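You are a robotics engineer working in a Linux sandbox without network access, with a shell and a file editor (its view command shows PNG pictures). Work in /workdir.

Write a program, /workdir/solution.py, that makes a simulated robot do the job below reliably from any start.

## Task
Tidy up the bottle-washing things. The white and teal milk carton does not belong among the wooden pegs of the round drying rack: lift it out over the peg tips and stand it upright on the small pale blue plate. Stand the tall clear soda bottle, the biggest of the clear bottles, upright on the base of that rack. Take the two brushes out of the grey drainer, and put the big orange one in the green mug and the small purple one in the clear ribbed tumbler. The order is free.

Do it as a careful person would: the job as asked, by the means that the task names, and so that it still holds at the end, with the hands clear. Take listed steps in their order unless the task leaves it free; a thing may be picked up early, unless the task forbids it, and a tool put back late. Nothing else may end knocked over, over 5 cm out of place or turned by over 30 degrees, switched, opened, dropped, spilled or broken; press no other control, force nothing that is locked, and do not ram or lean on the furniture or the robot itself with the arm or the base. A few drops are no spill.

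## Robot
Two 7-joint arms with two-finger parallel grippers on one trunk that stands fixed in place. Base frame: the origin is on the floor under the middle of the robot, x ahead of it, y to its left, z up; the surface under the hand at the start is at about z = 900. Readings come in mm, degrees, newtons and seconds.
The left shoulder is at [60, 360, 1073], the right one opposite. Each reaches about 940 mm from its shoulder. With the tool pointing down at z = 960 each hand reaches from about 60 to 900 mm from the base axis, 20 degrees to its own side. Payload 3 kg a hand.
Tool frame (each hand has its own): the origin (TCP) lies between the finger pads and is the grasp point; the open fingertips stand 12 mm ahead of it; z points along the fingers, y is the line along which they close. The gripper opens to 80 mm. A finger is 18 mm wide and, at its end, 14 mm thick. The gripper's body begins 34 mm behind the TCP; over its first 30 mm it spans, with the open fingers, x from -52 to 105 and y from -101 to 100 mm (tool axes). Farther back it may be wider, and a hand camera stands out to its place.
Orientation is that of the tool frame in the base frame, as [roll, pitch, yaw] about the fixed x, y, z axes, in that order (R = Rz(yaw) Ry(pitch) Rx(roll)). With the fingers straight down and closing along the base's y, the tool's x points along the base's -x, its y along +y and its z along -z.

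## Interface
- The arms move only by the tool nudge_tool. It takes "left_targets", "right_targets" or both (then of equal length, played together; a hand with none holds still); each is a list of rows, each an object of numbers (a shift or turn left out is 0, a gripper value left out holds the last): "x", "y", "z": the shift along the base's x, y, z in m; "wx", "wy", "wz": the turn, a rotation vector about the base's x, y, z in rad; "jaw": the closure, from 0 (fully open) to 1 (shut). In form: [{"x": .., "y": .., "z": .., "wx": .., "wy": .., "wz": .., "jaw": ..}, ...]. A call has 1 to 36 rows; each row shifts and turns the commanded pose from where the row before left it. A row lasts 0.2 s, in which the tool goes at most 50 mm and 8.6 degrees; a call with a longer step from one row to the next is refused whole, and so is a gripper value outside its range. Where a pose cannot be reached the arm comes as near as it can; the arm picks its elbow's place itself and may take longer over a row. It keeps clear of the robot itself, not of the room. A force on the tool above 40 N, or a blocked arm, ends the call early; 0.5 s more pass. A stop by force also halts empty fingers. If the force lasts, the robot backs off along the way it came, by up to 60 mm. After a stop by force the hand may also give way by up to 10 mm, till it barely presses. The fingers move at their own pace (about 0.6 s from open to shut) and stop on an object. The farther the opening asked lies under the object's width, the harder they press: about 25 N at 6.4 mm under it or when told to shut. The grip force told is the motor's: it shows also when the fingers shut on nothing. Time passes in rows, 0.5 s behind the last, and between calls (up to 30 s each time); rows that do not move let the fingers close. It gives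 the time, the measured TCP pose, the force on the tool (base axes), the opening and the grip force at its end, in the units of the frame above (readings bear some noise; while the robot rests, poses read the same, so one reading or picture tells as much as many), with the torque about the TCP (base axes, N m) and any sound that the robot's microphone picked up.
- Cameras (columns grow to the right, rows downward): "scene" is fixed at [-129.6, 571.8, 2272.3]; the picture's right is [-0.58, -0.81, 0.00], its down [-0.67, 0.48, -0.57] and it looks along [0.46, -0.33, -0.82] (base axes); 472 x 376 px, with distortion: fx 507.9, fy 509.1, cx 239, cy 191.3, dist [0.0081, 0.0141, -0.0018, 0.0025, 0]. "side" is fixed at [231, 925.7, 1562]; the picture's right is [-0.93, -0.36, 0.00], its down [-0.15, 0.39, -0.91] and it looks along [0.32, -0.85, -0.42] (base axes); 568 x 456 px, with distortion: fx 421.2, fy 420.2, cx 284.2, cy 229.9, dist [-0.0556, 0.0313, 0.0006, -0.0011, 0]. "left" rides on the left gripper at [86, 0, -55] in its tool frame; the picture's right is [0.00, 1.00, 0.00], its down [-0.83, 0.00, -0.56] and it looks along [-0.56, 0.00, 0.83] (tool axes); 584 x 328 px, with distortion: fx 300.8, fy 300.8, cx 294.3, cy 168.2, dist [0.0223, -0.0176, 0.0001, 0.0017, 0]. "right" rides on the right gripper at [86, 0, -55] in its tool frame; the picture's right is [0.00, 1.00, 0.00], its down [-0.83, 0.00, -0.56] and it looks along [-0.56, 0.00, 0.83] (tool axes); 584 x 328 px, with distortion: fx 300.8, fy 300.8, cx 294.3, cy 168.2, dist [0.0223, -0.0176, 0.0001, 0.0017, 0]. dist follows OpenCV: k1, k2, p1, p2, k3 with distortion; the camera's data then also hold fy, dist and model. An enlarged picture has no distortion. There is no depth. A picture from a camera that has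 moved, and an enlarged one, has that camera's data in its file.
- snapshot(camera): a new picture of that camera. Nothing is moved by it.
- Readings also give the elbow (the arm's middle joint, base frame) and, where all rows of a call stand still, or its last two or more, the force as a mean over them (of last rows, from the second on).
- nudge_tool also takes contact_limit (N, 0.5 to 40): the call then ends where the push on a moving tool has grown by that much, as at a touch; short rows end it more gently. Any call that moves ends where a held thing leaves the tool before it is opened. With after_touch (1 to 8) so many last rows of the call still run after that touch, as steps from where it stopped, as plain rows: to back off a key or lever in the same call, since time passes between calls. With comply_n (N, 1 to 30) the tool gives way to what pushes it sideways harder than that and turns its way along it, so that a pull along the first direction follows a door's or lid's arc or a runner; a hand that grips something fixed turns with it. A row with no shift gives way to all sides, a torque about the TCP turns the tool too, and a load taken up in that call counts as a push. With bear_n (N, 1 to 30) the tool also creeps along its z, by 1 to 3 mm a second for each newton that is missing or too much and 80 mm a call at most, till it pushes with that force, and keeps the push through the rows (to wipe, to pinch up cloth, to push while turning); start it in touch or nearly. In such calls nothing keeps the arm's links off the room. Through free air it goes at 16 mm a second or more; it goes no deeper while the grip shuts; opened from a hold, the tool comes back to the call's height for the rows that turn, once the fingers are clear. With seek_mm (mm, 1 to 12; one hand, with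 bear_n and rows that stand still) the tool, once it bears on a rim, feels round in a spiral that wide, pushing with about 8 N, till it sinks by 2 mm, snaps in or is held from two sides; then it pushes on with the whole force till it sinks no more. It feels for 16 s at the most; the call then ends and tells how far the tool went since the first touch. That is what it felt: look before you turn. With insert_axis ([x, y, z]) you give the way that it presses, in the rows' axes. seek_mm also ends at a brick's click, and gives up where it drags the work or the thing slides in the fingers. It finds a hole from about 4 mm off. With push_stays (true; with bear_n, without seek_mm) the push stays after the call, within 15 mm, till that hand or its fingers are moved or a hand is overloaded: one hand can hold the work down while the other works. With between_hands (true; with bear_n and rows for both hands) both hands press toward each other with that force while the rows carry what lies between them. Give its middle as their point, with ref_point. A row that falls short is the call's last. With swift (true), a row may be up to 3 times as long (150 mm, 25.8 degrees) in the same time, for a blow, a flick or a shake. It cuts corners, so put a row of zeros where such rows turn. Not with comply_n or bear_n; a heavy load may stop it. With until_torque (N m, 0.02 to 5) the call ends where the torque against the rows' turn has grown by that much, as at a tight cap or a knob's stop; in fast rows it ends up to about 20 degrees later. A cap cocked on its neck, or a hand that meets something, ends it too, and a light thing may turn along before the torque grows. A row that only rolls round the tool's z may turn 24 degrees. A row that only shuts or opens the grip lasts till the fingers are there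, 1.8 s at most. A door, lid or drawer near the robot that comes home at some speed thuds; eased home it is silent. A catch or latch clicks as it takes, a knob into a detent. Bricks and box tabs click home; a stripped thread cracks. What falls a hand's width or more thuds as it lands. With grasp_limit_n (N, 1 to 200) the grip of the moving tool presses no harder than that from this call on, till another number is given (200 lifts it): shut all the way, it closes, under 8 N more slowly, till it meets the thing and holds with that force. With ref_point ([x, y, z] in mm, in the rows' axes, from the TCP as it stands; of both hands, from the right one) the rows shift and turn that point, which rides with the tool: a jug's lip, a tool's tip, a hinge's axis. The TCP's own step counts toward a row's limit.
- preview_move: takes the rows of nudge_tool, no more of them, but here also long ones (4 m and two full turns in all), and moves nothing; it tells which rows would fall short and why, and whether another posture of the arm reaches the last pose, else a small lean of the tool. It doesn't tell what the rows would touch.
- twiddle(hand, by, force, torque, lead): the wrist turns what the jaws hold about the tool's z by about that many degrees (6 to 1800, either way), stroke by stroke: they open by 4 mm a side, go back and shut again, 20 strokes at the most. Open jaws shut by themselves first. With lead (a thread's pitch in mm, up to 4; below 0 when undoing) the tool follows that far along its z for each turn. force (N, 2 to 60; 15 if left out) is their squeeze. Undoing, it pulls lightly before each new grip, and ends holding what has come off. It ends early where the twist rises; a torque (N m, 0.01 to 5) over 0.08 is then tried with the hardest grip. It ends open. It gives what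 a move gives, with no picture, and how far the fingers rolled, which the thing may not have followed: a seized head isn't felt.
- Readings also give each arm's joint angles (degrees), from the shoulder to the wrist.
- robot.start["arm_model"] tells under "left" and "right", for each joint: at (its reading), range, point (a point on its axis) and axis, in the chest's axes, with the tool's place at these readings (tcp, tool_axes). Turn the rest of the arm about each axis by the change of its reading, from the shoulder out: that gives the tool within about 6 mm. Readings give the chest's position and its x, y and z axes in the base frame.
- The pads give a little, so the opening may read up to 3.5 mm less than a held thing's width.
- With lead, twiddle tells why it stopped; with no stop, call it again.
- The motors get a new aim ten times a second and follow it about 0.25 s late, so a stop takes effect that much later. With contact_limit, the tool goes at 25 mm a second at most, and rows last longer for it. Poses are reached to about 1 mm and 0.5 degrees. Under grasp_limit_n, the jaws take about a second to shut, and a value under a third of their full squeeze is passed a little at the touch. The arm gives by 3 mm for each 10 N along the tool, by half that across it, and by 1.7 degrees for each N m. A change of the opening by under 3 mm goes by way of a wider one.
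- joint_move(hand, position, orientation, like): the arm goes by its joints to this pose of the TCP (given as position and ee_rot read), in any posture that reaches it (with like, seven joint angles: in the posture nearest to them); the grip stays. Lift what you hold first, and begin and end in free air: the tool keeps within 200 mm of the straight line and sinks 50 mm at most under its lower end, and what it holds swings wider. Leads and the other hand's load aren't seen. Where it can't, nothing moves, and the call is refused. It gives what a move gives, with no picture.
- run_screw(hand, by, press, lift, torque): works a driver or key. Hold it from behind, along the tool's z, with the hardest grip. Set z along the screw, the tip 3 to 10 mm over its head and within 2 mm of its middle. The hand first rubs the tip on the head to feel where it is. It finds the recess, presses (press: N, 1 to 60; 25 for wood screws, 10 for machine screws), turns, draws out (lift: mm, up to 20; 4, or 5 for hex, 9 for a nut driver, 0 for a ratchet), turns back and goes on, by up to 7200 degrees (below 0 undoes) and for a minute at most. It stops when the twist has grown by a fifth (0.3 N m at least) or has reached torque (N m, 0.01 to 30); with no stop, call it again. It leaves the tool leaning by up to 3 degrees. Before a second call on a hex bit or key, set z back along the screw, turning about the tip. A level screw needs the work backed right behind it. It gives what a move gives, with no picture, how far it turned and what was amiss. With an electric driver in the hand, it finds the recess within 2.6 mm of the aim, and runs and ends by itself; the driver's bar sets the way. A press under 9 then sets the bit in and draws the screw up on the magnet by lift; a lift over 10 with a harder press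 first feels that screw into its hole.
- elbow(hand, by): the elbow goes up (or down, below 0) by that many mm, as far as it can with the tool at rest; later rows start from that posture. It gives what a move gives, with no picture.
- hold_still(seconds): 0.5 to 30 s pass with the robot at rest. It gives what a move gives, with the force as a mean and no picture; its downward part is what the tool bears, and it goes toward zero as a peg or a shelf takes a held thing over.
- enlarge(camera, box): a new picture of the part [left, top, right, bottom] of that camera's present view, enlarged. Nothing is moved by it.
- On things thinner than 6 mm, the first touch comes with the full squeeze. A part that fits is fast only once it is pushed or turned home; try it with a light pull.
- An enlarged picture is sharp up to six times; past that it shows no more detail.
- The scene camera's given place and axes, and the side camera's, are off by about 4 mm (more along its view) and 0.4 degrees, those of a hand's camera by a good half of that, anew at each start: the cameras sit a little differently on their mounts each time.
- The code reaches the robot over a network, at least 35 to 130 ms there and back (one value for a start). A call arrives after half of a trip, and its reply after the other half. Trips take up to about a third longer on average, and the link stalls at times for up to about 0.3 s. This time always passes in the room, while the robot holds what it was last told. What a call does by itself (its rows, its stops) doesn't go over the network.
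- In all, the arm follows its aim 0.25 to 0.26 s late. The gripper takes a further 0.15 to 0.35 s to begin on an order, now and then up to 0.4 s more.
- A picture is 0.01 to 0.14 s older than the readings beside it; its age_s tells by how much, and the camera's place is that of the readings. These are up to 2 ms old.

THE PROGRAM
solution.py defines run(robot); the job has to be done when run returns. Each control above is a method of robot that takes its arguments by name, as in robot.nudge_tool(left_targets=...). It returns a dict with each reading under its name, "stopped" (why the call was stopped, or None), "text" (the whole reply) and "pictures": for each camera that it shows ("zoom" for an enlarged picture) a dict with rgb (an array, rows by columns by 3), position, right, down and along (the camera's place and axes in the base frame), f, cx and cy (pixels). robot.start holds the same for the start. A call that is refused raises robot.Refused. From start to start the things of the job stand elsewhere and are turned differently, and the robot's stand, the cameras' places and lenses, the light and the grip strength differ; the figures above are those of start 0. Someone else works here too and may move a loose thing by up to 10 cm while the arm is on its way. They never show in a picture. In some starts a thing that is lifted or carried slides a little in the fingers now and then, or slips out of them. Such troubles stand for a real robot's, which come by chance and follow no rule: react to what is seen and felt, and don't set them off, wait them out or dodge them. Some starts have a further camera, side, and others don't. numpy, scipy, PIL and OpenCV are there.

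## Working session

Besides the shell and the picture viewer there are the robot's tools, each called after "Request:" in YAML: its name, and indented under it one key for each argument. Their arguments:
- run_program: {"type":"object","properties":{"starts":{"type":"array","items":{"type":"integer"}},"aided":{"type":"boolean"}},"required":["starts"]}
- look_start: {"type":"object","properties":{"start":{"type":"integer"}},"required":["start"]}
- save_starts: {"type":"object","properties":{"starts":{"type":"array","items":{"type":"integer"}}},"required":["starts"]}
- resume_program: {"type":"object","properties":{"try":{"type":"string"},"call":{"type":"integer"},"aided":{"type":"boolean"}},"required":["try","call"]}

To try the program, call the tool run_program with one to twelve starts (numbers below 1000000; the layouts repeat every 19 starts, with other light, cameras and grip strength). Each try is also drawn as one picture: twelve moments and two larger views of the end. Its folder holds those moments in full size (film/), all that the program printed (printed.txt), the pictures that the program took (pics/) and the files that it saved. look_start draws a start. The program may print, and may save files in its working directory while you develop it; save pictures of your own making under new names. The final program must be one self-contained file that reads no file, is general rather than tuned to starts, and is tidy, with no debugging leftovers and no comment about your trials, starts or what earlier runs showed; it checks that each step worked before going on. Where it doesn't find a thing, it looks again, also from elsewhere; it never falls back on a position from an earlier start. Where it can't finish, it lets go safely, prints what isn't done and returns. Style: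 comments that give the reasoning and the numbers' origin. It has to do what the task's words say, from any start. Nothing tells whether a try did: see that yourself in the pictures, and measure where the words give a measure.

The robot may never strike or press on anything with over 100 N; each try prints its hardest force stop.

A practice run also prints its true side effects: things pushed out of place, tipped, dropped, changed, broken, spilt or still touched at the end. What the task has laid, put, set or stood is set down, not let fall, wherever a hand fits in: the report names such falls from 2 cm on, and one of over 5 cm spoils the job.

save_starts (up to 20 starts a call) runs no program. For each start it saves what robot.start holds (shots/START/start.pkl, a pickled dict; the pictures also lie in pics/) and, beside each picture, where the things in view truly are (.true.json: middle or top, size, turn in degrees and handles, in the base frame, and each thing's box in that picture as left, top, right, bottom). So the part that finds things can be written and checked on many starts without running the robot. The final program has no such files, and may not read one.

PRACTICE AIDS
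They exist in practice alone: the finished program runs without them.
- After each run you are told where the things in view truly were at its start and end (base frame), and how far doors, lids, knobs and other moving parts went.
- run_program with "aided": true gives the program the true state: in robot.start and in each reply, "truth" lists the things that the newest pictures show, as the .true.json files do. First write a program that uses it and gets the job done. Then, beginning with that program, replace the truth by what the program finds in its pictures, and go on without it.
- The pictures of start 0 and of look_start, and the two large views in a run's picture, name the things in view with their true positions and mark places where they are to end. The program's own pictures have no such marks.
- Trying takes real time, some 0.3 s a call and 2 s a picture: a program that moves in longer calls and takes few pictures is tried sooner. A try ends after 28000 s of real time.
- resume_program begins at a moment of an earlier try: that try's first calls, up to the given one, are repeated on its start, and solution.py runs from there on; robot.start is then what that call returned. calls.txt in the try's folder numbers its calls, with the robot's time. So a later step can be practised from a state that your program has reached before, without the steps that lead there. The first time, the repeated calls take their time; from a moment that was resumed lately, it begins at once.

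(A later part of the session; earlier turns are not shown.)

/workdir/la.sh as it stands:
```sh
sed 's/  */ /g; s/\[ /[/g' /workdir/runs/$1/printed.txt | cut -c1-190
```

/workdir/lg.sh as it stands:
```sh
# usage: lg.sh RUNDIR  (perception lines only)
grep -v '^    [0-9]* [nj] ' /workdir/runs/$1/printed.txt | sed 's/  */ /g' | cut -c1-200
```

Request:
run_program:
  starts: [2,3,9,10,11,12,14,15,16,17]
  aided: true

```text
start 2: the program ran to its end; ended at 431 s after 312 calls; force stops 0; side effects: soda bottle tipped; soda bottle was dropped, not set down; picture: runs/013_start2/film.png
truly, at the start (base frame, mm): milk carton middle [600.0, -150.0, 1017.0], turned -37.0 degrees; dessert plate middle [463.0, 118.0, 909.0], turned -157.0 degrees; soda bottle middle [501.0, -377.0, 1012.0], turned -73.0 degrees; bottle drying rack middle [600.0, -150.0, 1000.0], turned -90.0 degrees; bottle brush middle [884.0, 375.0, 1020.0], turned -90.0 degrees; green plastic mug middle [892.0, -38.0, 959.0], turned 90.0 degrees; teat brush middle [864.0, 390.0, 990.0], turned -90.0 degrees; ribbed tumbler middle [758.0, -82.0, 968.0], turned 77.0 degrees; dish soap bottle pump middle [917.0, 228.0, 1164.0], slid to -0.0 (shut 0.0, open 14.0)
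truly, at the end (base frame, mm): milk carton middle [465.0, 116.0, 1000.0], turned 50.0 degrees; dessert plate middle [464.0, 117.0, 909.0], turned -157.0 degrees; soda bottle middle [636.0, -279.0, 936.0], turned -90.0 degrees; bottle drying rack middle [600.0, -150.0, 1000.0], turned -90.0 degrees; bottle brush middle [865.0, -73.0, 1014.0], turned -105.0 degrees; green plastic mug middle [892.0, -38.0, 959.0], turned 90.0 degrees; teat brush middle [757.0, -70.0, 987.0], turned -95.0 degrees; ribbed tumbler middle [758.0, -82.0, 968.0], turned 77.0 degrees; blue baby bottle teat middle [680.0, -396.0, 1061.0], turned -91.0 degrees; pink baby bottle teat middle [675.0, -485.0, 1061.0], turned -90.0 degrees; blue baby bottle middle [680.0, -396.0, 975.0], turned -91.0 degrees; pink baby bottle middle [675.0, -485.0, 975.0], turned -90.0 degrees; bottle warmer dial middle [749.0, -440.0, 933.0], turned to 0.0 degrees (shut 0.0, open 110.0); steam steriliser lid middle [784.0, -670.0, 1152.0], turned to -0.0 degrees (shut 0.0, open 88.0); dummy middle [655.0, -580.0, 915.0], turned -90.0 degrees; clear feeding bottle middle [595.0, -690.0, 975.0], turned -90.0 degrees
truly, parts that move: dish soap bottle pump slides from 0 (shut) to 14 (open) mm: -0 at the start, -0 to -0 on the way, -0 at the end; bottle warmer dial turns from 0 (shut) to 110 (open) degrees: 0 at the start, 0 to 0 on the way, 0 at the end; kitchen tap spout turns from 0 (shut) to 75 (open) degrees: 0 at the start, 0 to 0 on the way, 0 at the end; kitchen tap lever turns from 0 (shut) to 28 (open) degrees: -0 at the start, -0 to -0 on the way, -0 at the end; steam steriliser lid turns from 0 (shut) to 88 (open) degrees: -0 at the start, -0 to -0 on the way, -0 at the end

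start 3: the program ran to its end; ended at 419 s after 283 calls; force stops 0; side effects: none; picture: runs/013_start3/film.png
truly, at the start (base frame, mm): milk carton middle [550.0, -150.0, 1017.0], turned -37.0 degrees; dessert plate middle [442.0, 139.0, 909.0], turned 63.0 degrees; soda bottle middle [350.0, -515.0, 1012.0], turned -63.0 degrees; bottle drying rack middle [550.0, -150.0, 1000.0], turned -90.0 degrees; bottle brush middle [834.0, 375.0, 1020.0], turned -90.0 degrees; green plastic mug middle [842.0, -37.0, 959.0], turned 90.0 degrees; teat brush middle [814.0, 390.0, 990.0], turned -90.0 degrees; ribbed tumbler middle [743.0, 38.0, 968.0], turned 91.0 degrees; blue baby bottle teat middle [630.0, -395.0, 1061.0], turned -90.0 degrees
truly, at the end (base frame, mm): milk carton middle [440.0, 139.0, 1000.0], turned 50.0 degrees; dessert plate middle [441.0, 139.0, 909.0], turned 63.0 degrees; soda bottle middle [550.0, -150.0, 1034.0], turned -14.0 degrees; bottle drying rack middle [550.0, -150.0, 1000.0], turned -90.0 degrees; bottle brush middle [817.0, -77.0, 1014.0], turned -173.0 degrees; green plastic mug middle [842.0, -37.0, 959.0], turned 90.0 degrees; teat brush middle [752.0, 48.0, 987.0], turned -93.0 degrees; ribbed tumbler middle [743.0, 38.0, 968.0], turned 91.0 degrees; blue baby bottle teat middle [630.0, -395.0, 1061.0], turned -90.0 degrees; pink baby bottle teat middle [625.0, -485.0, 1061.0], turned -90.0 degrees; blue baby bottle middle [630.0, -395.0, 975.0], turned -90.0 degrees
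truly, parts that move: dish soap bottle pump slides from 0 (shut) to 14 (open) mm: -0 at the start, -0 to -0 on the way, -0 at the end; bottle warmer dial turns from 0 (shut) to 110 (open) degrees: 0 at the start, 0 to 0 on the way, 0 at the end; steam steriliser lid turns from 0 (shut) to 88 (open) degrees: -0 at the start, -0 to -0 on the way, -0 at the end; kitchen tap spout turns from 0 (shut) to 75 (open) degrees: 0 at the start, 0 to 0 on the way, 0 at the end; kitchen tap lever turns from 0 (shut) to 28 (open) degrees: -0 at the start, -0 to -0 on the way, -0 at the end; steam steriliser start button slides from 0 (shut) to 3 (open) mm: -0 at the start, -0 to -0 on the way, -0 at the end; probe thermometer power button slides from 0 (shut) to 2 (open) mm: -0 at the start, -0 to -0 on the way, -0 at the end

start 9: the program ran to its end; ended at 712 s after 427 calls; force stops 1, the hardest at 40 N; side effects: none; picture: runs/013_start9/film.png
truly, at the start (base frame, mm): milk carton middle [600.0, -150.0, 1017.0], turned -37.0 degrees; dessert plate middle [515.0, 205.0, 909.0], turned 61.0 degrees; soda bottle middle [495.0, -454.0, 1012.0], turned 137.0 degrees; bottle drying rack middle [600.0, -150.0, 1000.0], turned -90.0 degrees; bottle brush middle [884.0, 375.0, 1020.0], turned -90.0 degrees; green plastic mug middle [892.0, -37.0, 959.0], turned 90.0 degrees; teat brush middle [864.0, 390.0, 990.0], turned -90.0 degrees; ribbed tumbler middle [778.0, -43.0, 968.0], turned 168.0 degrees
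truly, at the end (base frame, mm): milk carton middle [516.0, 206.0, 1000.0], turned -18.0 degrees; dessert plate middle [515.0, 205.0, 909.0], turned 61.0 degrees; soda bottle middle [597.0, -152.0, 1034.0], turned 176.0 degrees; bottle drying rack middle [593.0, -150.0, 1000.0], turned -93.0 degrees; bottle brush middle [892.0, -24.0, 1014.0], turned -134.0 degrees; green plastic mug middle [892.0, -38.0, 959.0], turned 90.0 degrees; teat brush middle [765.0, -29.0, 986.0], turned -92.0 degrees; ribbed tumbler middle [770.0, -39.0, 968.0], turned 166.0 degrees; blue baby bottle teat middle [680.0, -395.0, 1061.0], turned -90.0 degrees; pink baby bottle teat middle [675.0, -485.0, 1061.0], turned -90.0 degrees; blue baby bottle middle [680.0, -395.0, 975.0], turned -90.0 degrees
truly, parts that move: dish soap bottle pump slides from 0 (shut) to 14 (open) mm: -0 at the start, -0 to -0 on the way, -0 at the end; bottle warmer dial turns from 0 (shut) to 110 (open) degrees: 0 at the start, 0 to 0 on the way, 0 at the end; kitchen tap spout turns from 0 (shut) to 75 (open) degrees: 0 at the start, 0 to 0 on the way, 0 at the end; kitchen tap lever turns from 0 (shut) to 28 (open) degrees: -0 at the start, -0 to -0 on the way, -0 at the end; steam steriliser lid turns from 0 (shut) to 88 (open) degrees: -0 at the start, -0 to -0 on the way, -0 at the end

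start 10: the program ran to its end; ended at 408 s after 268 calls; force stops 0; side effects: none; picture: runs/013_start10/film.png
truly, at the start (base frame, mm): milk carton middle [600.0, -100.0, 1017.0], turned -37.0 degrees; dessert plate middle [530.0, 123.0, 909.0], turned -161.0 degrees; soda bottle middle [330.0, -441.0, 1012.0], turned 31.0 degrees; bottle drying rack middle [600.0, -100.0, 1000.0], turned -90.0 degrees; bottle brush middle [884.0, 425.0, 1020.0], turned -90.0 degrees; green plastic mug middle [892.0, 13.0, 959.0], turned 90.0 degrees; teat brush middle [864.0, 440.0, 990.0], turned -90.0 degrees; ribbed tumbler middle [751.0, 26.0, 968.0], turned -164.0 degrees; blue baby bottle teat middle [680.0, -345.0, 1061.0], turned -90.0 degrees; dish soap bottle pump middle [917.0, 278.0, 1164.0], slid to -0.0 (shut 0.0, open 14.0); pink baby bottle teat middle [675.0, -435.0, 1061.0], turned -90.0 degrees
truly, at the end (base frame, mm): milk carton middle [531.0, 122.0, 1000.0], turned -31.0 degrees; dessert plate middle [531.0, 122.0, 909.0], turned -162.0 degrees; soda bottle middle [598.0, -100.0, 1034.0], turned 70.0 degrees; bottle drying rack middle [600.0, -98.0, 1000.0], turned -91.0 degrees; bottle brush middle [864.0, -22.0, 1014.0], turned -112.0 degrees; green plastic mug middle [892.0, 13.0, 959.0], turned 90.0 degrees; teat brush middle [748.0, 38.0, 987.0], turned -98.0 degrees; ribbed tumbler middle [751.0, 26.0, 968.0], turned -164.0 degrees; blue baby bottle teat middle [680.0, -345.0, 1061.0], turned -90.0 degrees; pink baby bottle teat middle [675.0, -435.0, 1061.0], turned -90.0 degrees; blue baby bottle middle [680.0, -345.0, 975.0], turned -90.0 degrees; pink baby bottle middle [675.0, -435.0, 975.0], turned -90.0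 degrees
truly, parts that move: dish soap bottle pump slides from 0 (shut) to 14 (open) mm: -0 at the start, -0 to -0 on the way, -0 at the end; bottle warmer dial turns from 0 (shut) to 110 (open) degrees: 0 at the start, 0 to 0 on the way, 0 at the end; kitchen tap spout turns from 0 (shut) to 75 (open) degrees: 0 at the start, 0 to 0 on the way, 0 at the end; kitchen tap lever turns from 0 (shut) to 28 (open) degrees: -0 at the start, -0 to -0 on the way, -0 at the end; steam steriliser lid turns from 0 (shut) to 88 (open) degrees: -0 at the start, -0 to -0 on the way, -0 at the end

start 11: the program ran to its end; ended at 456 s after 298 calls; force stops 0; side effects: none; picture: runs/013_start11/film.png
truly, at the start (base frame, mm): milk carton middle [500.0, -200.0, 1017.0], turned -37.0 degrees; dessert plate middle [402.0, 158.0, 909.0], turned -76.0 degrees; soda bottle middle [263.0, -452.0, 1012.0], turned -47.0 degrees; bottle drying rack middle [500.0, -200.0, 1000.0], turned -90.0 degrees; bottle brush middle [784.0, 325.0, 1020.0], turned -90.0 degrees; green plastic mug middle [792.0, -88.0, 959.0], turned 90.0 degrees; teat brush middle [764.0, 340.0, 990.0], turned -90.0 degrees; ribbed tumbler middle [840.0, -23.0, 968.0], turned -90.0 degrees; dish soap bottle pump middle [817.0, 178.0, 1164.0], slid to -0.0 (shut 0.0, open 14.0)
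truly, at the end (base frame, mm): milk carton middle [402.0, 157.0, 1003.0], turned -120.0 degrees; dessert plate middle [403.0, 159.0, 909.0], turned -76.0 degrees; soda bottle middle [503.0, -196.0, 1034.0], turned 13.0 degrees; bottle drying rack middle [501.0, -198.0, 1000.0], turned -90.0 degrees; bottle brush middle [764.0, -122.0, 1014.0], turned -101.0 degrees; green plastic mug middle [792.0, -88.0, 959.0], turned 90.0 degrees; teat brush middle [829.0, -15.0, 987.0], turned -80.0 degrees; ribbed tumbler middle [840.0, -23.0, 968.0], turned -90.0 degrees; blue baby bottle teat middle [580.0, -445.0, 1061.0], turned -90.0 degrees; pink baby bottle teat middle [575.0, -535.0, 1061.0], turned -90.0 degrees; blue baby bottle middle [580.0, -445.0, 975.0], turned -90.0 degrees
truly, parts that move: dish soap bottle pump slides from 0 (shut) to 14 (open) mm: -0 at the start, -0 to -0 on the way, -0 at the end; bottle warmer dial turns from 0 (shut) to 110 (open) degrees: 0 at the start, 0 to 0 on the way, 0 at the end; kitchen tap spout turns from 0 (shut) to 75 (open) degrees: 0 at the start, 0 to 0 on the way, 0 at the end; kitchen tap lever turns from 0 (shut) to 28 (open) degrees: -0 at the start, -0 to -0 on the way, -0 at the end

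start 12: the program ran to its end; ended at 394 s after 267 calls; force stops 0; side effects: none; picture: runs/013_start12/film.png
truly, at the start (base frame, mm): milk carton middle [500.0, -150.0, 1017.0], turned -37.0 degrees; dessert plate middle [426.0, 114.0, 909.0], turned -102.0 degrees; soda bottle middle [300.0, -297.0, 1012.0], turned -85.0 degrees; bottle drying rack middle [500.0, -150.0, 1000.0], turned -90.0 degrees; bottle brush middle [784.0, 375.0, 1020.0], turned -90.0 degrees; green plastic mug middle [792.0, -38.0, 959.0], turned 90.0 degrees; teat brush middle [764.0, 390.0, 990.0], turned -90.0 degrees; ribbed tumbler middle [670.0, 6.0, 968.0], turned -166.0 degrees; blue baby bottle teat middle [580.0, -395.0, 1061.0], turned -90.0 degrees; dish soap bottle pump middle [817.0, 228.0, 1164.0], slid to -0.0 (shut 0.0, open 14.0)
truly, at the end (base frame, mm): milk carton middle [425.0, 113.0, 1000.0], turned 49.0 degrees; dessert plate middle [425.0, 113.0, 909.0], turned -102.0 degrees; soda bottle middle [521.0, -145.0, 1034.0], turned -55.0 degrees; bottle drying rack middle [519.0, -141.0, 1000.0], turned -96.0 degrees; bottle brush middle [778.0, -86.0, 1014.0], turned -129.0 degrees; green plastic mug middle [792.0, -38.0, 959.0], turned 90.0 degrees; teat brush middle [663.0, -5.0, 987.0], turned -118.0 degrees; ribbed tumbler middle [670.0, 6.0, 968.0], turned -166.0 degrees; blue baby bottle teat middle [580.0, -395.0, 1061.0], turned -90.0 degrees; pink baby bottle teat middle [575.0, -485.0, 1061.0], turned -90.0 degrees; blue baby bottle middle [580.0, -395.0, 975.0], turned -90.0 degrees; dish soap bottle pump middle [817.0, 228.0, 1164.0], slid to -0.0 (shut 0.0, open 14.0)
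truly, parts that move: dish soap bottle pump slides from 0 (shut) to 14 (open) mm: -0 at the start, -0 to -0 on the way, -0 at the end; bottle warmer dial turns from 0 (shut) to 110 (open) degrees: 0 at the start, 0 to 0 on the way, 0 at the end; kitchen tap spout turns from 0 (shut) to 75 (open) degrees: 0 at the start, 0 to 0 on the way, 0 at the end; kitchen tap lever turns from 0 (shut) to 28 (open) degrees: -0 at the start, -0 to -0 on the way, -0 at the end

start 14: the program ran to its end; ended at 412 s after 267 calls; force stops 0; side effects: none; picture: runs/013_start14/film.png
truly, at the start (base frame, mm): milk carton middle [550.0, -150.0, 1017.0], turned -37.0 degrees; dessert plate middle [450.0, 139.0, 909.0], turned -13.0 degrees; soda bottle middle [429.0, -404.0, 1012.0], turned -23.0 degrees; bottle drying rack middle [550.0, -150.0, 1000.0], turned -90.0 degrees; bottle brush middle [834.0, 375.0, 1020.0], turned -90.0 degrees; green plastic mug middle [842.0, -38.0, 959.0], turned 90.0 degrees; teat brush middle [814.0, 390.0, 990.0], turned -90.0 degrees; ribbed tumbler middle [890.0, 27.0, 968.0], turned -90.0 degrees
truly, at the end (base frame, mm): milk carton middle [450.0, 140.0, 1000.0], turned 49.0 degrees; dessert plate middle [450.0, 141.0, 909.0], turned -12.0 degrees; soda bottle middle [548.0, -156.0, 1034.0], turned -6.0 degrees; bottle drying rack middle [550.0, -152.0, 1000.0], turned -91.0 degrees; bottle brush middle [828.0, -85.0, 1014.0], turned -100.0 degrees; green plastic mug middle [842.0, -37.0, 959.0], turned 90.0 degrees; teat brush middle [880.0, 34.0, 986.0], turned -89.0 degrees; ribbed tumbler middle [890.0, 27.0, 968.0], turned -90.0 degrees; blue baby bottle teat middle [630.0, -395.0, 1061.0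], turned -90.0 degrees; pink baby bottle teat middle [625.0, -485.0, 1061.0], turned -90.0 degrees; blue baby bottle middle [630.0, -395.0, 975.0], turned -90.0 degrees; pink baby bottle middle [625.0, -485.0, 975.0], turned -90.0 degrees
truly, parts that move: dish soap bottle pump slides from 0 (shut) to 14 (open) mm: -0 at the start, -0 to -0 on the way, -0 at the end; bottle warmer dial turns from 0 (shut) to 110 (open) degrees: 0 at the start, 0 to 0 on the way, 0 at the end; kitchen tap spout turns from 0 (shut) to 75 (open) degrees: 0 at the start, 0 to 0 on the way, 0 at the end; kitchen tap lever turns from 0 (shut) to 28 (open) degrees: -0 at the start, -0 to -0 on the way, -0 at the end; steam steriliser lid turns from 0 (shut) to 88 (open) degrees: -0 at the start, -0 to -0 on the way, -0 at the end

start 15: the program ran to its end; ended at 456 s after 306 calls; force stops 0; side effects: none; picture: runs/013_start15/film.png
truly, at the start (base frame, mm): milk carton middle [550.0, -150.0, 1017.0], turned -37.0 degrees; dessert plate middle [455.0, 118.0, 909.0], turned 180.0 degrees; soda bottle middle [425.0, -527.0, 1012.0], turned -12.0 degrees; bottle drying rack middle [550.0, -150.0, 1000.0], turned -90.0 degrees; bottle brush middle [834.0, 375.0, 1020.0], turned -90.0 degrees; green plastic mug middle [842.0, -37.0, 959.0], turned 90.0 degrees; teat brush middle [814.0, 390.0, 990.0], turned -90.0 degrees; ribbed tumbler middle [727.0, -18.0, 968.0], turned 21.0 degrees; blue baby bottle teat middle [630.0, -395.0, 1061.0], turned -90.0 degrees
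truly, at the end (base frame, mm): milk carton middle [456.0, 118.0, 1000.0], turned 50.0 degrees; dessert plate middle [455.0, 118.0, 909.0], turned 179.0 degrees; soda bottle middle [549.0, -151.0, 1034.0], turned 39.0 degrees; bottle drying rack middle [551.0, -151.0, 1000.0], turned -90.0 degrees; bottle brush middle [815.0, -73.0, 1014.0], turned -134.0 degrees; green plastic mug middle [842.0, -37.0, 959.0], turned 90.0 degrees; teat brush middle [713.0, -24.0, 987.0], turned -116.0 degrees; ribbed tumbler middle [725.0, -19.0, 968.0], turned 22.0 degrees; blue baby bottle teat middle [630.0, -395.0, 1061.0], turned -90.0 degrees; pink baby bottle teat middle [625.0, -485.0, 1061.0], turned -90.0 degrees; blue baby bottle middle [630.0, -395.0, 975.0], turned -90.0 degrees; pink baby bottle middle [625.0, -485.0, 975.0], turned -90.0 degrees
truly, parts that move: dish soap bottle pump slides from 0 (shut) to 14 (open) mm: -0 at the start, -0 to -0 on the way, -0 at the end; bottle warmer dial turns from 0 (shut) to 110 (open) degrees: 0 at the start, 0 to 0 on the way, 0 at the end; kitchen tap spout turns from 0 (shut) to 75 (open) degrees: 0 at the start, 0 to 0 on the way, 0 at the end; kitchen tap lever turns from 0 (shut) to 28 (open) degrees: -0 at the start, -0 to -0 on the way, -0 at the end; steam steriliser lid turns from 0 (shut) to 88 (open) degrees: -0 at the start, -0 to -0 on the way, -0 at the end; steam steriliser start button slides from 0 (shut) to 3 (open) mm: -0 at the start, -0 to -0 on the way, -0 at the end

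start 16: the program ran to its end; ended at 480 s after 298 calls; force stops 0; side effects: none; picture: runs/013_start16/film.png
truly, at the start (base frame, mm): milk carton middle [600.0, -100.0, 1017.0], turned -37.0 degrees; dessert plate middle [518.0, 272.0, 909.0], turned 11.0 degrees; soda bottle middle [386.0, -433.0, 1012.0], turned 149.0 degrees; bottle drying rack middle [600.0, -100.0, 1000.0], turned -90.0 degrees; bottle brush middle [884.0, 425.0, 1020.0], turned -90.0 degrees; green plastic mug middle [892.0, 12.0, 959.0], turned 90.0 degrees; teat brush middle [864.0, 440.0, 990.0], turned -90.0 degrees; ribbed tumbler middle [940.0, 77.0, 968.0], turned -90.0 degrees
truly, at the end (base frame, mm): milk carton middle [517.0, 272.0, 1000.0], turned 50.0 degrees; dessert plate middle [518.0, 272.0, 909.0], turned 11.0 degrees; soda bottle middle [589.0, -81.0, 1034.0], turned -171.0 degrees; bottle drying rack middle [591.0, -79.0, 1000.0], turned -82.0 degrees; bottle brush middle [866.0, -24.0, 1014.0], turned -124.0 degrees; green plastic mug middle [892.0, 12.0, 959.0], turned 90.0 degrees; teat brush middle [931.0, 87.0, 987.0], turned -89.0 degrees; ribbed tumbler middle [940.0, 77.0, 968.0], turned -90.0 degrees; blue baby bottle teat middle [680.0, -345.0, 1061.0], turned -90.0 degrees; pink baby bottle teat middle [675.0, -435.0, 1061.0], turned -90.0 degrees; blue baby bottle middle [680.0, -345.0, 975.0], turned -90.0 degrees; pink baby bottle middle [675.0, -435.0, 975.0], turned -90.0 degrees
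truly, parts that move: dish soap bottle pump slides from 0 (shut) to 14 (open) mm: -0 at the start, -0 to -0 on the way, -0 at the end; bottle warmer dial turns from 0 (shut) to 110 (open) degrees: 0 at the start, 0 to 0 on the way, 0 at the end; kitchen tap spout turns from 0 (shut) to 75 (open) degrees: 0 at the start, 0 to 0 on the way, 0 at the end; kitchen tap lever turns from 0 (shut) to 28 (open) degrees: -0 at the start, -0 to -0 on the way, -0 at the end; steam steriliser lid turns from 0 (shut) to 88 (open) degrees: -0 at the start, -0 to -0 on the way, -0 at the end; steam steriliser start button slides from 0 (shut) to 3 (open) mm: -0 at the start, -0 to -0 on the way, -0 at the end

start 17: the program ran to its end; ended at 484 s after 314 calls; force stops 0; side effects: none; picture: runs/013_start17/film.png
truly, at the start (base frame, mm): milk carton middle [500.0, -100.0, 1017.0], turned -37.0 degrees; dessert plate middle [411.0, 121.0, 909.0], turned -109.0 degrees; soda bottle middle [391.0, -300.0, 1012.0], turned 127.0 degrees; bottle drying rack middle [500.0, -100.0, 1000.0], turned -90.0 degrees; bottle brush middle [784.0, 425.0, 1020.0], turned -90.0 degrees; green plastic mug middle [792.0, 12.0, 959.0], turned 90.0 degrees; teat brush middle [764.0, 440.0, 990.0], turned -90.0 degrees; ribbed tumbler middle [684.0, 88.0, 968.0], turned -66.0 degrees; blue baby bottle teat middle [580.0, -345.0, 1061.0], turned -90.0 degrees; pink baby bottle teat middle [575.0, -435.0, 1061.0], turned -90.0 degrees
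truly, at the end (base frame, mm): milk carton middle [412.0, 123.0, 1000.0], turned -30.0 degrees; dessert plate middle [411.0, 122.0, 909.0], turned -109.0 degrees; soda bottle middle [498.0, -99.0, 1034.0], turned 148.0 degrees; bottle drying rack middle [500.0, -99.0, 1000.0], turned -90.0 degrees; bottle brush middle [776.0, -34.0, 1014.0], turned -89.0 degrees; green plastic mug middle [792.0, 13.0, 959.0], turned 90.0 degrees; teat brush middle [687.0, 99.0, 986.0], turned -65.0 degrees; ribbed tumbler middle [684.0, 88.0, 968.0], turned -66.0 degrees; blue baby bottle teat middle [580.0, -345.0, 1061.0], turned -90.0 degrees; pink baby bottle teat middle [575.0, -435.0, 1061.0], turned -90.0 degrees; blue baby bottle middle [580.0, -345.0, 975.0], turned -90.0 degrees; pink baby bottle middle [575.0, -435.0, 975.0], turned -90.0 degrees; bottle warmer dial middle [649.0, -390.0, 933.0], turned to 0.0 degrees (shut 0.0, open 110.0); bottle warmer middle [726.0, -390.0, 962.0], turned -90.0 degrees
truly, parts that move: steam steriliser lid turns from 0 (shut) to 88 (open) degrees: -0 at the start, -0 to -0 on the way, -0 at the end; dish soap bottle pump slides from 0 (shut) to 14 (open) mm: -0 at the start, -0 to -0 on the way, -0 at the end; kitchen tap spout turns from 0 (shut) to 75 (open) degrees: 0 at the start, 0 to 0 on the way, 0 at the end; kitchen tap lever turns from 0 (shut) to 28 (open) degrees: -0 at the start, -0 to -0 on the way, -0 at the end; bottle warmer dial turns from 0 (shut) to 110 (open) degrees: 0 at the start, 0 to 0 on the way, 0 at the end
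```

```bash
cd /workdir; sh la.sh 013_start2 | awk '/milk carton done/{f=1} f' | grep -v ' n l ' | sed -n '9,50p'; echo ======; sh lg.sh 013_start9 | grep -v guess | cut -c1-150
```

```text
 229 n r t342 [482 -377 1177] p75 h0 F [1 -1 0] w 79.8 q [2 -33 -4 139 -2 59 0] 
 230 n r t343 [485 -376 1168] p74 h0 F [0 0 1] w 79.8 q [2 -33 -4 140 -2 57 0] 
 231 n r t346 [501 -377 1110] p74 h0 F [1 0 0] w 79.8 q [2 -28 -4 145 -2 47 0] 
 232 n r t348 [501 -377 1110] p74 h0 F [0 0 0] w 38.2 q [2 -28 -4 145 -2 47 0] 
 true soda bottle [502 -377 1027] -73 0
 233 n r t350 [502 -377 1125] p74 h0 F [0 1 -1] w 38.2 q [2 -28 -4 143 -2 50 0] 
 true soda bottle [532 -305 1028] -73 0
 235 n r t352 [532 -305 1125] p74 h0 F [0 0 0] w 38.2 q [5 -22 1 138 -1 49 7] 
 true soda bottle [636 -279 936] -90 90
 237 n r t355 [522 -246 1279] p75 h7 F [-1 0 0] w 0.0 q [8 -23 4 116 0 72 5] ight hand): the held thing left the tool; the comm thud
Trouble with the soda bottle: the soda bottle is not between the fingers.
 239 n r t357 [348 -429 1372] p89 h0 F [1 0 0] w 0.0 q [2 -38 -8 107 -5 109 -6] 
 240 n r t359 [348 -429 1372] p89 h0 F [0 0 0] w 79.9 q [2 -38 -8 107 -5 109 -6] 
 245 n r t366 [461 -306 1275] p79 h47 F [-1 0 0] w 79.9 q [18 -32 -10 121 1 81 -38] 
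 look 33 drying rack 0.70 err [1 1 0] tilt 0/0 0.6s 
 251 n r t371 [342 -390 1290] p79 h24 F [0 -1 1] w 79.9 q [7 -53 -9 132 -2 90 -23] 
 look 34 soda bottle 0.42 err [-4 -1 2] tilt 90/90 1.3s 
 256 n r t379 [349 -429 1372] p89 h0 F [1 -1 0] w 79.9 q [0 -37 -6 107 -4 109 -7] 
 257 SHORT right hand would fall short: row 15, 16 (row 15: the arm is stretched; short by 12.0 mm and 0.0 degrees; no clear posture reaches the last pose from here; it does with the tool tu
 258 SHORT right hand would fall short: row 16, 17 (row 16: the arm is stretched; short by 13.0 mm and 0.0 degrees; no clear posture reaches the last pose from here; it does with the tool tu
 259 SHORT right hand would fall short: row 14, 15 (row 14: the arm is stretched; short by 29.0 mm and 0.0 degrees; no clear posture reaches the last pose from here; it does with the tool tu
 260 SHORT right hand would fall short: row 16, 17 (row 16: the arm is stretched; short by 29.0 mm and 0.0 degrees; no clear posture reaches the last pose from here; it does with the tool tu
Trouble with the soda bottle: the right hand has no free way.
 265 n r t386 [460 -304 1276] p79 h48 F [0 0 0] w 79.9 q [15 -32 -8 121 2 81 -39] 
 look 35 drying rack 0.70 err [1 1 0] tilt 0/0 0.4s 
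 271 n r t391 [514 -374 1235] p89 h36 F [0 0 0] w 79.9 q [10 -19 -10 115 -3 83 -34] 
 look 36 soda bottle 0.44 err [-1 1 2] tilt 90/90 1.4s 
 276 n r t398 [349 -431 1373] p89 h0 F [0 0 0] w 79.9 q [1 -37 -7 107 -5 110 -6] 
 277 SHORT right hand would fall short: row 15, 16 (row 15: the arm is stretched; short by 17.0 mm and 0.0 degrees; no clear posture reaches the last pose from here; it does with the tool tu
 278 SHORT right hand would fall short: row 16, 17 (row 16: the arm is stretched; short by 17.0 mm and 0.0 degrees; no clear posture reaches the last pose from here; it does with the tool tu
 279 SHORT right hand would fall short: row 14, 15 (row 14: the arm is stretched; short by 35.0 mm and 0.0 degrees; no clear posture reaches the last pose from here; it does with the tool tu
 280 SHORT right hand would fall short: row 16, 17 (row 16: the arm is stretched; short by 36.0 mm and 0.0 degrees; no clear posture reaches the last pose from here; it does with the tool tu
Trouble with the soda bottle: the right hand has no free way.
 285 n r t406 [459 -304 1275] p79 h48 F [0 0 0] w 79.9 q [18 -32 -9 121 1 81 -38] 
 look 37 drying rack 0.70 err [1 0 0] tilt 0/0 0.7s 
 291 n r t411 [518 -372 1235] p89 h35 F [-1 0 0] w 79.9 q [13 -19 -12 114 -3 83 -34] 
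 look 38 soda bottle 0.46 err [-1 1 2] tilt 90/90 1.3s 
 296 n r t418 [349 -428 1372] p89 h0 F [2 0 0] w 79.9 q [2 -37 -8 108 -5 109 -5] 
 297 SHORT right hand would fall short: row 15, 16 (row 15: the arm is stretched; short by 17.0 mm and 0.0 degrees; no clear posture reaches the last pose from here; it does with the tool tu
 298 SHORT right hand would fall short: row 16, 17 (row 16: the arm is stretched; short by 17.0 mm and 0.0 degrees; no clear posture reaches the last pose from here; it does with the tool tu
 299 SHORT right hand would fall short: row 14, 15 (row 14: the arm is stretched; short by 35.0 mm and 0.0 degrees; no clear posture reaches the last pose from here; it does with the tool tu
 300 SHORT right hand would fall short: row 16, 17 (row 16: the arm is stretched; short by 37.0 mm and 0.0 degrees; no clear posture reaches the last pose from here; it does with the tool tu
======
 look 9 mug 0.59 err [-1 1 0] tilt 0/0 0.3s 
 look 10 orange brush 0.71 err [ 5 -1 4] tilt 36/38 1.7s 
 look 11 orange brush 0.77 err [12 -5 0] tilt 35/38 1.8s BAD
 true bottle brush [ 885 378 1152] -85 40
 true bottle brush [ 878 -24 1150] -66 23
Trouble with the orange brush: the right arm was stopped: stopped in row 15 (right hand): the arm was blocked; the commanded pose is now the measured 
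 true bottle brush [ 883 379 1153] -85 40
 true ribbed tumbler [770 -39 968] 166 0
 true bottle brush [ 885 378 1025] -84 40
 true teat brush [865 403 987] -87 39
 true cutlery drainer [860 420 965] -89 0
 true bottle brush [ 886 381 1020] -90 38
 look 12 mug 0.59 err [-1 0 0] tilt 0/0 0.2s 
 look 13 orange brush 0.73 err [4 0 4] tilt 36/38 1.4s 
 look 14 orange brush 0.81 err [ 6 -4 1] tilt 36/38 1.5s 
 true bottle brush [ 887 382 1149] -91 38
 true bottle brush [ 882 -29 1147] -77 24
Trouble with the orange brush: the right arm was stopped: stopped in row 15 (right hand): the force on the tool passed its limit at 40 N (the readings
 true bottle brush [ 884 381 1151] -90 38
 true bottle brush [ 886 382 1020] -91 38
 look 15 mug 0.59 err [-1 1 0] tilt 0/0 0.4s 
 look 16 orange brush 0.73 err [ 6 -1 2] tilt 36/38 1.9s 
 look 17 orange brush 0.73 err [ 9 -4 1] tilt 36/38 1.8s 
 true bottle brush [ 886 384 1154] -93 38
 true bottle brush [ 880 -26 1149] -70 24
Trouble with the orange brush: the right arm was stopped: stopped in row 15 (right hand): the arm was blocked; the commanded pose is now the measured 
 true bottle brush [ 886 387 1151] -89 39
 true bottle brush [ 885 383 1023] -89 39
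 look 18 mug 0.58 err [0 1 0] tilt 0/0 0.2s 
 look 19 orange brush 0.73 err [0 1 4] tilt 38/38 1.5s 
 look 20 orange brush 0.79 err [ 2 -2 4] tilt 38/38 1.8s 
 true bottle brush [ 885 387 1145] -92 38
 true bottle brush [ 890 -29 1146] -86 23
 hold 21 orange brush 0.62 before err [1 2 5] tilt 24/23 after err [-3 2 2] tilt 24/23 foot shift [ 8 -2 -8]
 look 22 mug 0.73 err [-1 2 0] tilt 0/0 0.3s 
 true bottle brush [ 894 -29 1152] -105 25
 true bottle brush [ 893 -29 1021] -105 24
 true bottle brush [ 892 -24 1014] -134 32
 look 23 mug 0.55 err [-1 2 0] tilt 0/0 0.3s 
 look 24 orange brush 0.83 err [-4 2 5] tilt 32/32 1.8s 
orange brush done
 look 25 tumbler 0.49 err [ 4 -2 0] tilt 0/0 0.3s 
 look 26 purple brush 0.70 err [3 3 9] tilt 43/40 1.2s 
 look 27 purple brush 0.72 err [-5 -2 8] tilt 42/40 1.2s 
 true teat brush [ 865 408 1110] -85 41
 true teat brush [ 779 -39 1134] -91 15
 hold 28 purple brush 0.62 before err [-6 2 3] tilt 12/15 after err [-2 1 2] tilt 14/15 foot shift [-5 0 7]
 look 29 tumbler 0.43 err [-2 3 0] tilt 0/0 0.2s 
 true teat brush [ 771 -35 1138] -91 12
 true teat brush [770 -36 988] -91 12
 true teat brush [765 -29 986] -92 18
 look 30 tumbler 0.37 err [ 4 -2 0] tilt 0/0 0.2s 
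 look 31 purple brush 0.77 err [-4 1 8] tilt 19/18 0.8s 
purple brush done
 look 32 plate 0.76 err [ 2 -2 0] tilt 0/0 0.2s 
 look 33 milk carton 0.61 err [-1 0 0] tilt 0/0 0.9s 
 look 34 milk carton 0.64 err [2 0 0] tilt 0/0 0.9s 
 true milk carton [ 594 -152 1017] -32 0
Trouble with the milk carton: the milk carton is not between the fingers.
 look 35 plate 0.77 err [ 2 -2 0] tilt 0/0 0.2s 
 look 36 milk carton 0.57 err [ 1 -1 0] tilt 0/0 0.9s 
 look 37 milk carton 0.63 err [-2 -2 0] tilt 0/0 0.7s 
 true milk carton [ 590 -150 1216] -36 5
 true bottle drying rack [ 593 -150 1000] -93 0
 true milk carton [ 509 204 1037] -20 6
 hold 38 milk carton 0.62 before err [ 7 -3 1] tilt 0/6 after err [-1 1 -2] tilt 6/6 foot shift [17 2 -7]
 look 39 plate 0.50 err [-7 -3 0] tilt 0/0 0.1s 
 true milk carton [ 513 203 1038] -21 1
 true milk carton [ 513 204 1004] -21 1
 true milk carton [ 516 206 1000] -18 0
 look 40 plate 0.49 err [ 0 -2 0] tilt 0/0 0.2s 
 look 41 milk carton 0.73 err [-2 1 4] tilt 0/0 0.9s 
milk carton done
 look 42 drying rack 0.71 err [-1 1 0] tilt 0/0 0.4s 
 look 43 soda bottle 0.42 err [0 1 0] tilt 0/0 0.2s 
 look 44 soda bottle 0.60 err [0 2 0] tilt 0/0 0.2s 
 true soda bottle [ 496 -451 1028] 137 1
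 true soda bottle [ 538 -312 1029] 137 1
 true soda bottle [ 593 -148 1233] 176 0
 hold 45 soda bottle 0.39 before err [ 0 -1 0] tilt 0/0 after err [1 2 5] tilt 1/0 foot shift [-1 4 -4]
 look 46 drying rack 0.70 err [ 4 -2 0] tilt 0/0 0.6s 
 true soda bottle [ 593 -153 1228] 177 1
 true soda bottle [ 592 -153 1053] 176 2
 true soda bottle [ 593 -153 1035] 176 2
 true soda bottle [ 597 -152 1034] 176 0
 look 47 drying rack 0.63 err [-1 1 0] tilt 0/0 0.5s 
 look 48 soda bottle 0.41 err [ 3 -4 0] tilt 0/0 0.2s 
soda bottle done
 
```

```bash
cd /workdir && sh la.sh 013_start9 | grep -B5 -A3 'Trouble' | grep -v true | cut -c1-150 | sed -n '1,14p;24,34p'; for s in 12 16; do sh la.sh 013_start$s | awk '/look.*milk carton/{n++} n==2' | head -10| cut -c1-150; done; grep -c . runs/013_*/printed.txt >/dev/null; grep -H 'Trouble\|BAD\|met some' runs/013_*/printed.txt | grep -v 'start2/\|start9/' | cut -c1-170; sh la.sh 013_start3 | awk '/milk carton done/{f=1} f' | grep -A14 'look 32'| cut -c1-150
```

```text
 51 n l t92 [884 324 1215] p41 h-39 F [1 0 -1] w 18.1 q [-5 28 9 78 4 25 -56] 
 53 n l t100 [891 5 1226] p25 h-9 F [-1 0 -1] w 18.1 q [20 46 4 54 7 15 12] 
 55 n r t104 [743 -191 1238] p59 h59 F [0 -1 1] w 80.0 q [30 15 -26 82 34 66 -62] ight hand): the arm was blocked; the commanded pos 
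Trouble with the orange brush: the right arm was stopped: stopped in row 15 (right hand): the arm was blocked; the commanded pose is now the measured 
 57 n l t112 [883 326 1216] p41 h-39 F [0 0 0] w 18.1 q [-6 28 11 78 3 26 -55] 
--
 93 n l t176 [888 330 1215] p39 h-30 F [0 0 0] w 17.9 q [-8 28 13 78 -15 23 -34] 
 95 n l t184 [889 3 1223] p25 h-9 F [0 0 -1] w 18.1 q [14 47 14 55 -6 14 20] 
 97 n r t188 [746 -193 1235] p59 h60 F [0 -1 -1] w 80.0 q [39 18 -39 80 39 69 -65] ight hand): the force on the tool passed its limit 
Trouble with the orange brush: the right arm was stopped: stopped in row 15 (right hand): the force on the tool passed its limit at 40 N (the readings
 99 n l t196 [886 329 1217] p39 h-30 F [0 0 0] w 18.1 q [-7 28 12 78 -15 23 -34] 
--
 135 n l t260 [885 333 1217] p41 h-37 F [0 1 0] w 18.1 q [-17 30 24 77 -13 26 -44] 
 137 n l t269 [891 4 1223] p25 h-9 F [0 -1 0] w 17.8 q [13 47 17 54 -9 15 22] 
 301 n r t538 [351 -431 1373] p89 h0 F [0 0 1] w 0.0 q [27 -41 -20 107 -14 112 6] 
 302 n r t540 [351 -431 1373] p89 h0 F [0 0 0] w 79.8 q [27 -41 -20 106 -14 112 6] 
 304 n l t542 [247 323 1260] p79 h-23 F [1 0 1] w 80.0 q [21 -71 -4 143 -3 97 -5] 
 look 25 milk carton 0.76 err [-1 3 0] tilt 0/0 1.0s 
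 168 n r t254 [489 -145 1160] p89 h-37 F [-1 -1 0] w 74.0 q [11 -15 13 121 3 73 61] 
 169 n r t254 [492 -143 1152] p89 h-37 F [0 -1 1] w 74.0 q [11 -14 13 121 3 72 61] 
 170 n r t258 [492 -141 1095] p89 h-37 F [0 0 0] w 74.0 q [11 -12 14 128 3 63 61] 
 171 n r t260 [492 -141 1095] p89 h-37 F [0 -1 0] w 60.1 q [11 -12 14 128 3 63 61] 
 true milk carton [501 -146 1215] -38 1
 172 n r t263 [493 -140 1293] p89 h-37 F [0 -1 -10] w 60.1 q [10 -11 13 98 3 93 62] 
 true milk carton [427 110 1026] 50 0
 true bottle drying rack [519 -141 1000] -96 0
 174 n r t269 [420 101 1108] p89 h49 F [0 0 -11] w 60.1 q [26 5 26 106 -2 68 4] 
 look 25 milk carton 0.72 err [0 3 0] tilt 0/0 1.0s 
 167 n l t276 [568 -71 1155] p60 h-47 F [0 -1 -1] w 74.3 q [-64 -38 88 106 59 54 -42] 
 168 n l t277 [568 -73 1150] p59 h-37 F [0 0 0] w 74.3 q [-63 -43 87 107 59 52 -32] 
 169 n l t280 [590 -89 1099] p59 h-38 F [0 0 0] w 74.3 q [-71 -45 96 105 63 48 -34] 
 170 n l t282 [590 -89 1099] p59 h-38 F [-3 0 0] w 60.1 q [-71 -44 97 105 63 48 -34] 
 true milk carton [577 -103 1017] -34 0
 true bottle drying rack [589 -88 1000] -83 0
 171 n l t285 [591 -89 1272] p59 h-37 F [-1 0 1] w 0.0 q [-74 -39 87 86 51 66 -23] eft hand): the held thing left the tool; the comma 
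Trouble with the milk carton: the milk carton is not between the fingers.
 173 n l t290 [348 431 1377] p89 h0 F [0 0 -1] w 0.0 q [-55 -41 20 106 14 113 -34] 
runs/013_start11/printed.txt:  look 10 orange brush 0.72 err [16 -2 -7] tilt 34/38 1.5s BAD
runs/013_start11/printed.txt:Trouble with the milk carton: the fingers met something on the way to the milk carton.
runs/013_start12/printed.txt:  look 10 orange brush 0.71 err [17 -8  0] tilt 36/38 1.4s BAD
runs/013_start14/printed.txt:  look 10 orange brush 0.72 err [13 -5 -3] tilt 35/38 1.7s BAD
runs/013_start14/printed.txt:  look 11 orange brush 0.80 err [12 -8 -3] tilt 34/38 1.7s BAD
runs/013_start15/printed.txt:  look 10 orange brush 0.71 err [12 -2 -6] tilt 35/38 1.4s BAD
runs/013_start15/printed.txt:  look 11 orange brush 0.77 err [17 -5 -4] tilt 36/38 1.5s BAD
runs/013_start15/printed.txt:  look 16 tumbler 0.24 err [  39 -413    0] tilt 0/0 0.2s BAD
runs/013_start15/printed.txt:  look 17 tumbler 0.27 err [  34 -421    0] tilt 0/0 0.4s BAD
runs/013_start15/printed.txt:  look 19 tumbler 0.26 err [  39 -409    0] tilt 0/0 0.3s BAD
runs/013_start16/printed.txt:  look 11 orange brush 0.75 err [13 -3  0] tilt 36/38 1.6s BAD
runs/013_start16/printed.txt:Trouble with the milk carton: the milk carton is not between the fingers.
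runs/013_start16/printed.txt:  look 32 milk carton 0.58 err [-9 -9  4] tilt 0/0 0.9s BAD
runs/013_start17/printed.txt:  look 11 orange brush 0.78 err [ 9 -7 -5] tilt 34/38 1.4s BAD
runs/013_start17/printed.txt:Trouble with the orange brush: the right arm was stopped: stopped in row 9 (right hand): the arm was blocked; the commanded pose is now the m
runs/013_start17/printed.txt:  look 13 orange brush 0.71 err [12 -3 -5] tilt 35/38 1.4s BAD
runs/013_start3/printed.txt:  look 10 orange brush 0.70 err [12 -4 -1] tilt 35/38 1.7s BAD
runs/013_start3/printed.txt:  look 18 purple brush 0.67 err [-16 -59  55] tilt 49/35 0.9s BAD
runs/013_start3/printed.txt:  look 20 purple brush 0.59 err [ 33 -15   5] tilt 35/35 1.3s BAD
runs/013_start3/printed.txt:  look 24 purple brush 0.60 err [-12 -18 -83] tilt 16/16 1.2s BAD
 look 32 drying rack 0.69 err [1 -4 0] tilt 0/0 0.5s 
 228 n l t340 [204 -67 1404] p69 h-71 F [0 0 0] w 79.8 q [-3 -42 40 98 38 95 -28] 
 231 n r t343 [249 -541 1240] p89 h12 F [1 0 0] w 80.1 q [18 -68 -29 135 -28 107 -15] 
 look 33 soda bottle 0.53 err [1 -3 0] tilt 0/0 0.3s 
 234 n l t347 [350 428 1373] p89 h0 F [0 1 0] w 79.8 q [-26 -37 6 107 4 110 -19] 
 236 n r t350 [352 -429 1375] p89 h0 F [-1 1 0] w 80.1 q [22 -39 -18 106 -12 111 3] 
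 238 n r t352 [350 -517 1179] p89 h-29 F [0 -1 1] w 80.1 q [9 -48 -26 139 -19 85 22] 
 240 n l t356 [391 -123 1252] p58 h-96 F [0 1 0] w 79.8 q [7 -11 38 109 34 62 -61] 
 243 n l t361 [349 431 1373] p89 h0 F [0 0 0] w 79.8 q [-25 -37 6 107 3 109 -19] 
 look 34 soda bottle 0.58 err [-1 -3 0] tilt 0/0 0.3s 
 245 n r t362 [350 -517 1179] p89 h-30 F [0 0 0] w 80.1 q [9 -48 -26 139 -19 85 22] 
 246 n r t363 [348 -518 1171] p89 h-29 F [0 0 0] w 80.1 q [8 -48 -26 141 -20 84 22] 
 247 n r t366 [348 -519 1111] p89 h-29 F [0 0 0] w 80.1 q [8 -48 -30 149 -22 76 22] 
 true soda bottle [348 -519 1013] -64 1
 248 n r t368 [348 -519 1111] p89 h-29 F [0 0 1] w 38.3 q [8 -48 -30 149 -22 76 22] 
```

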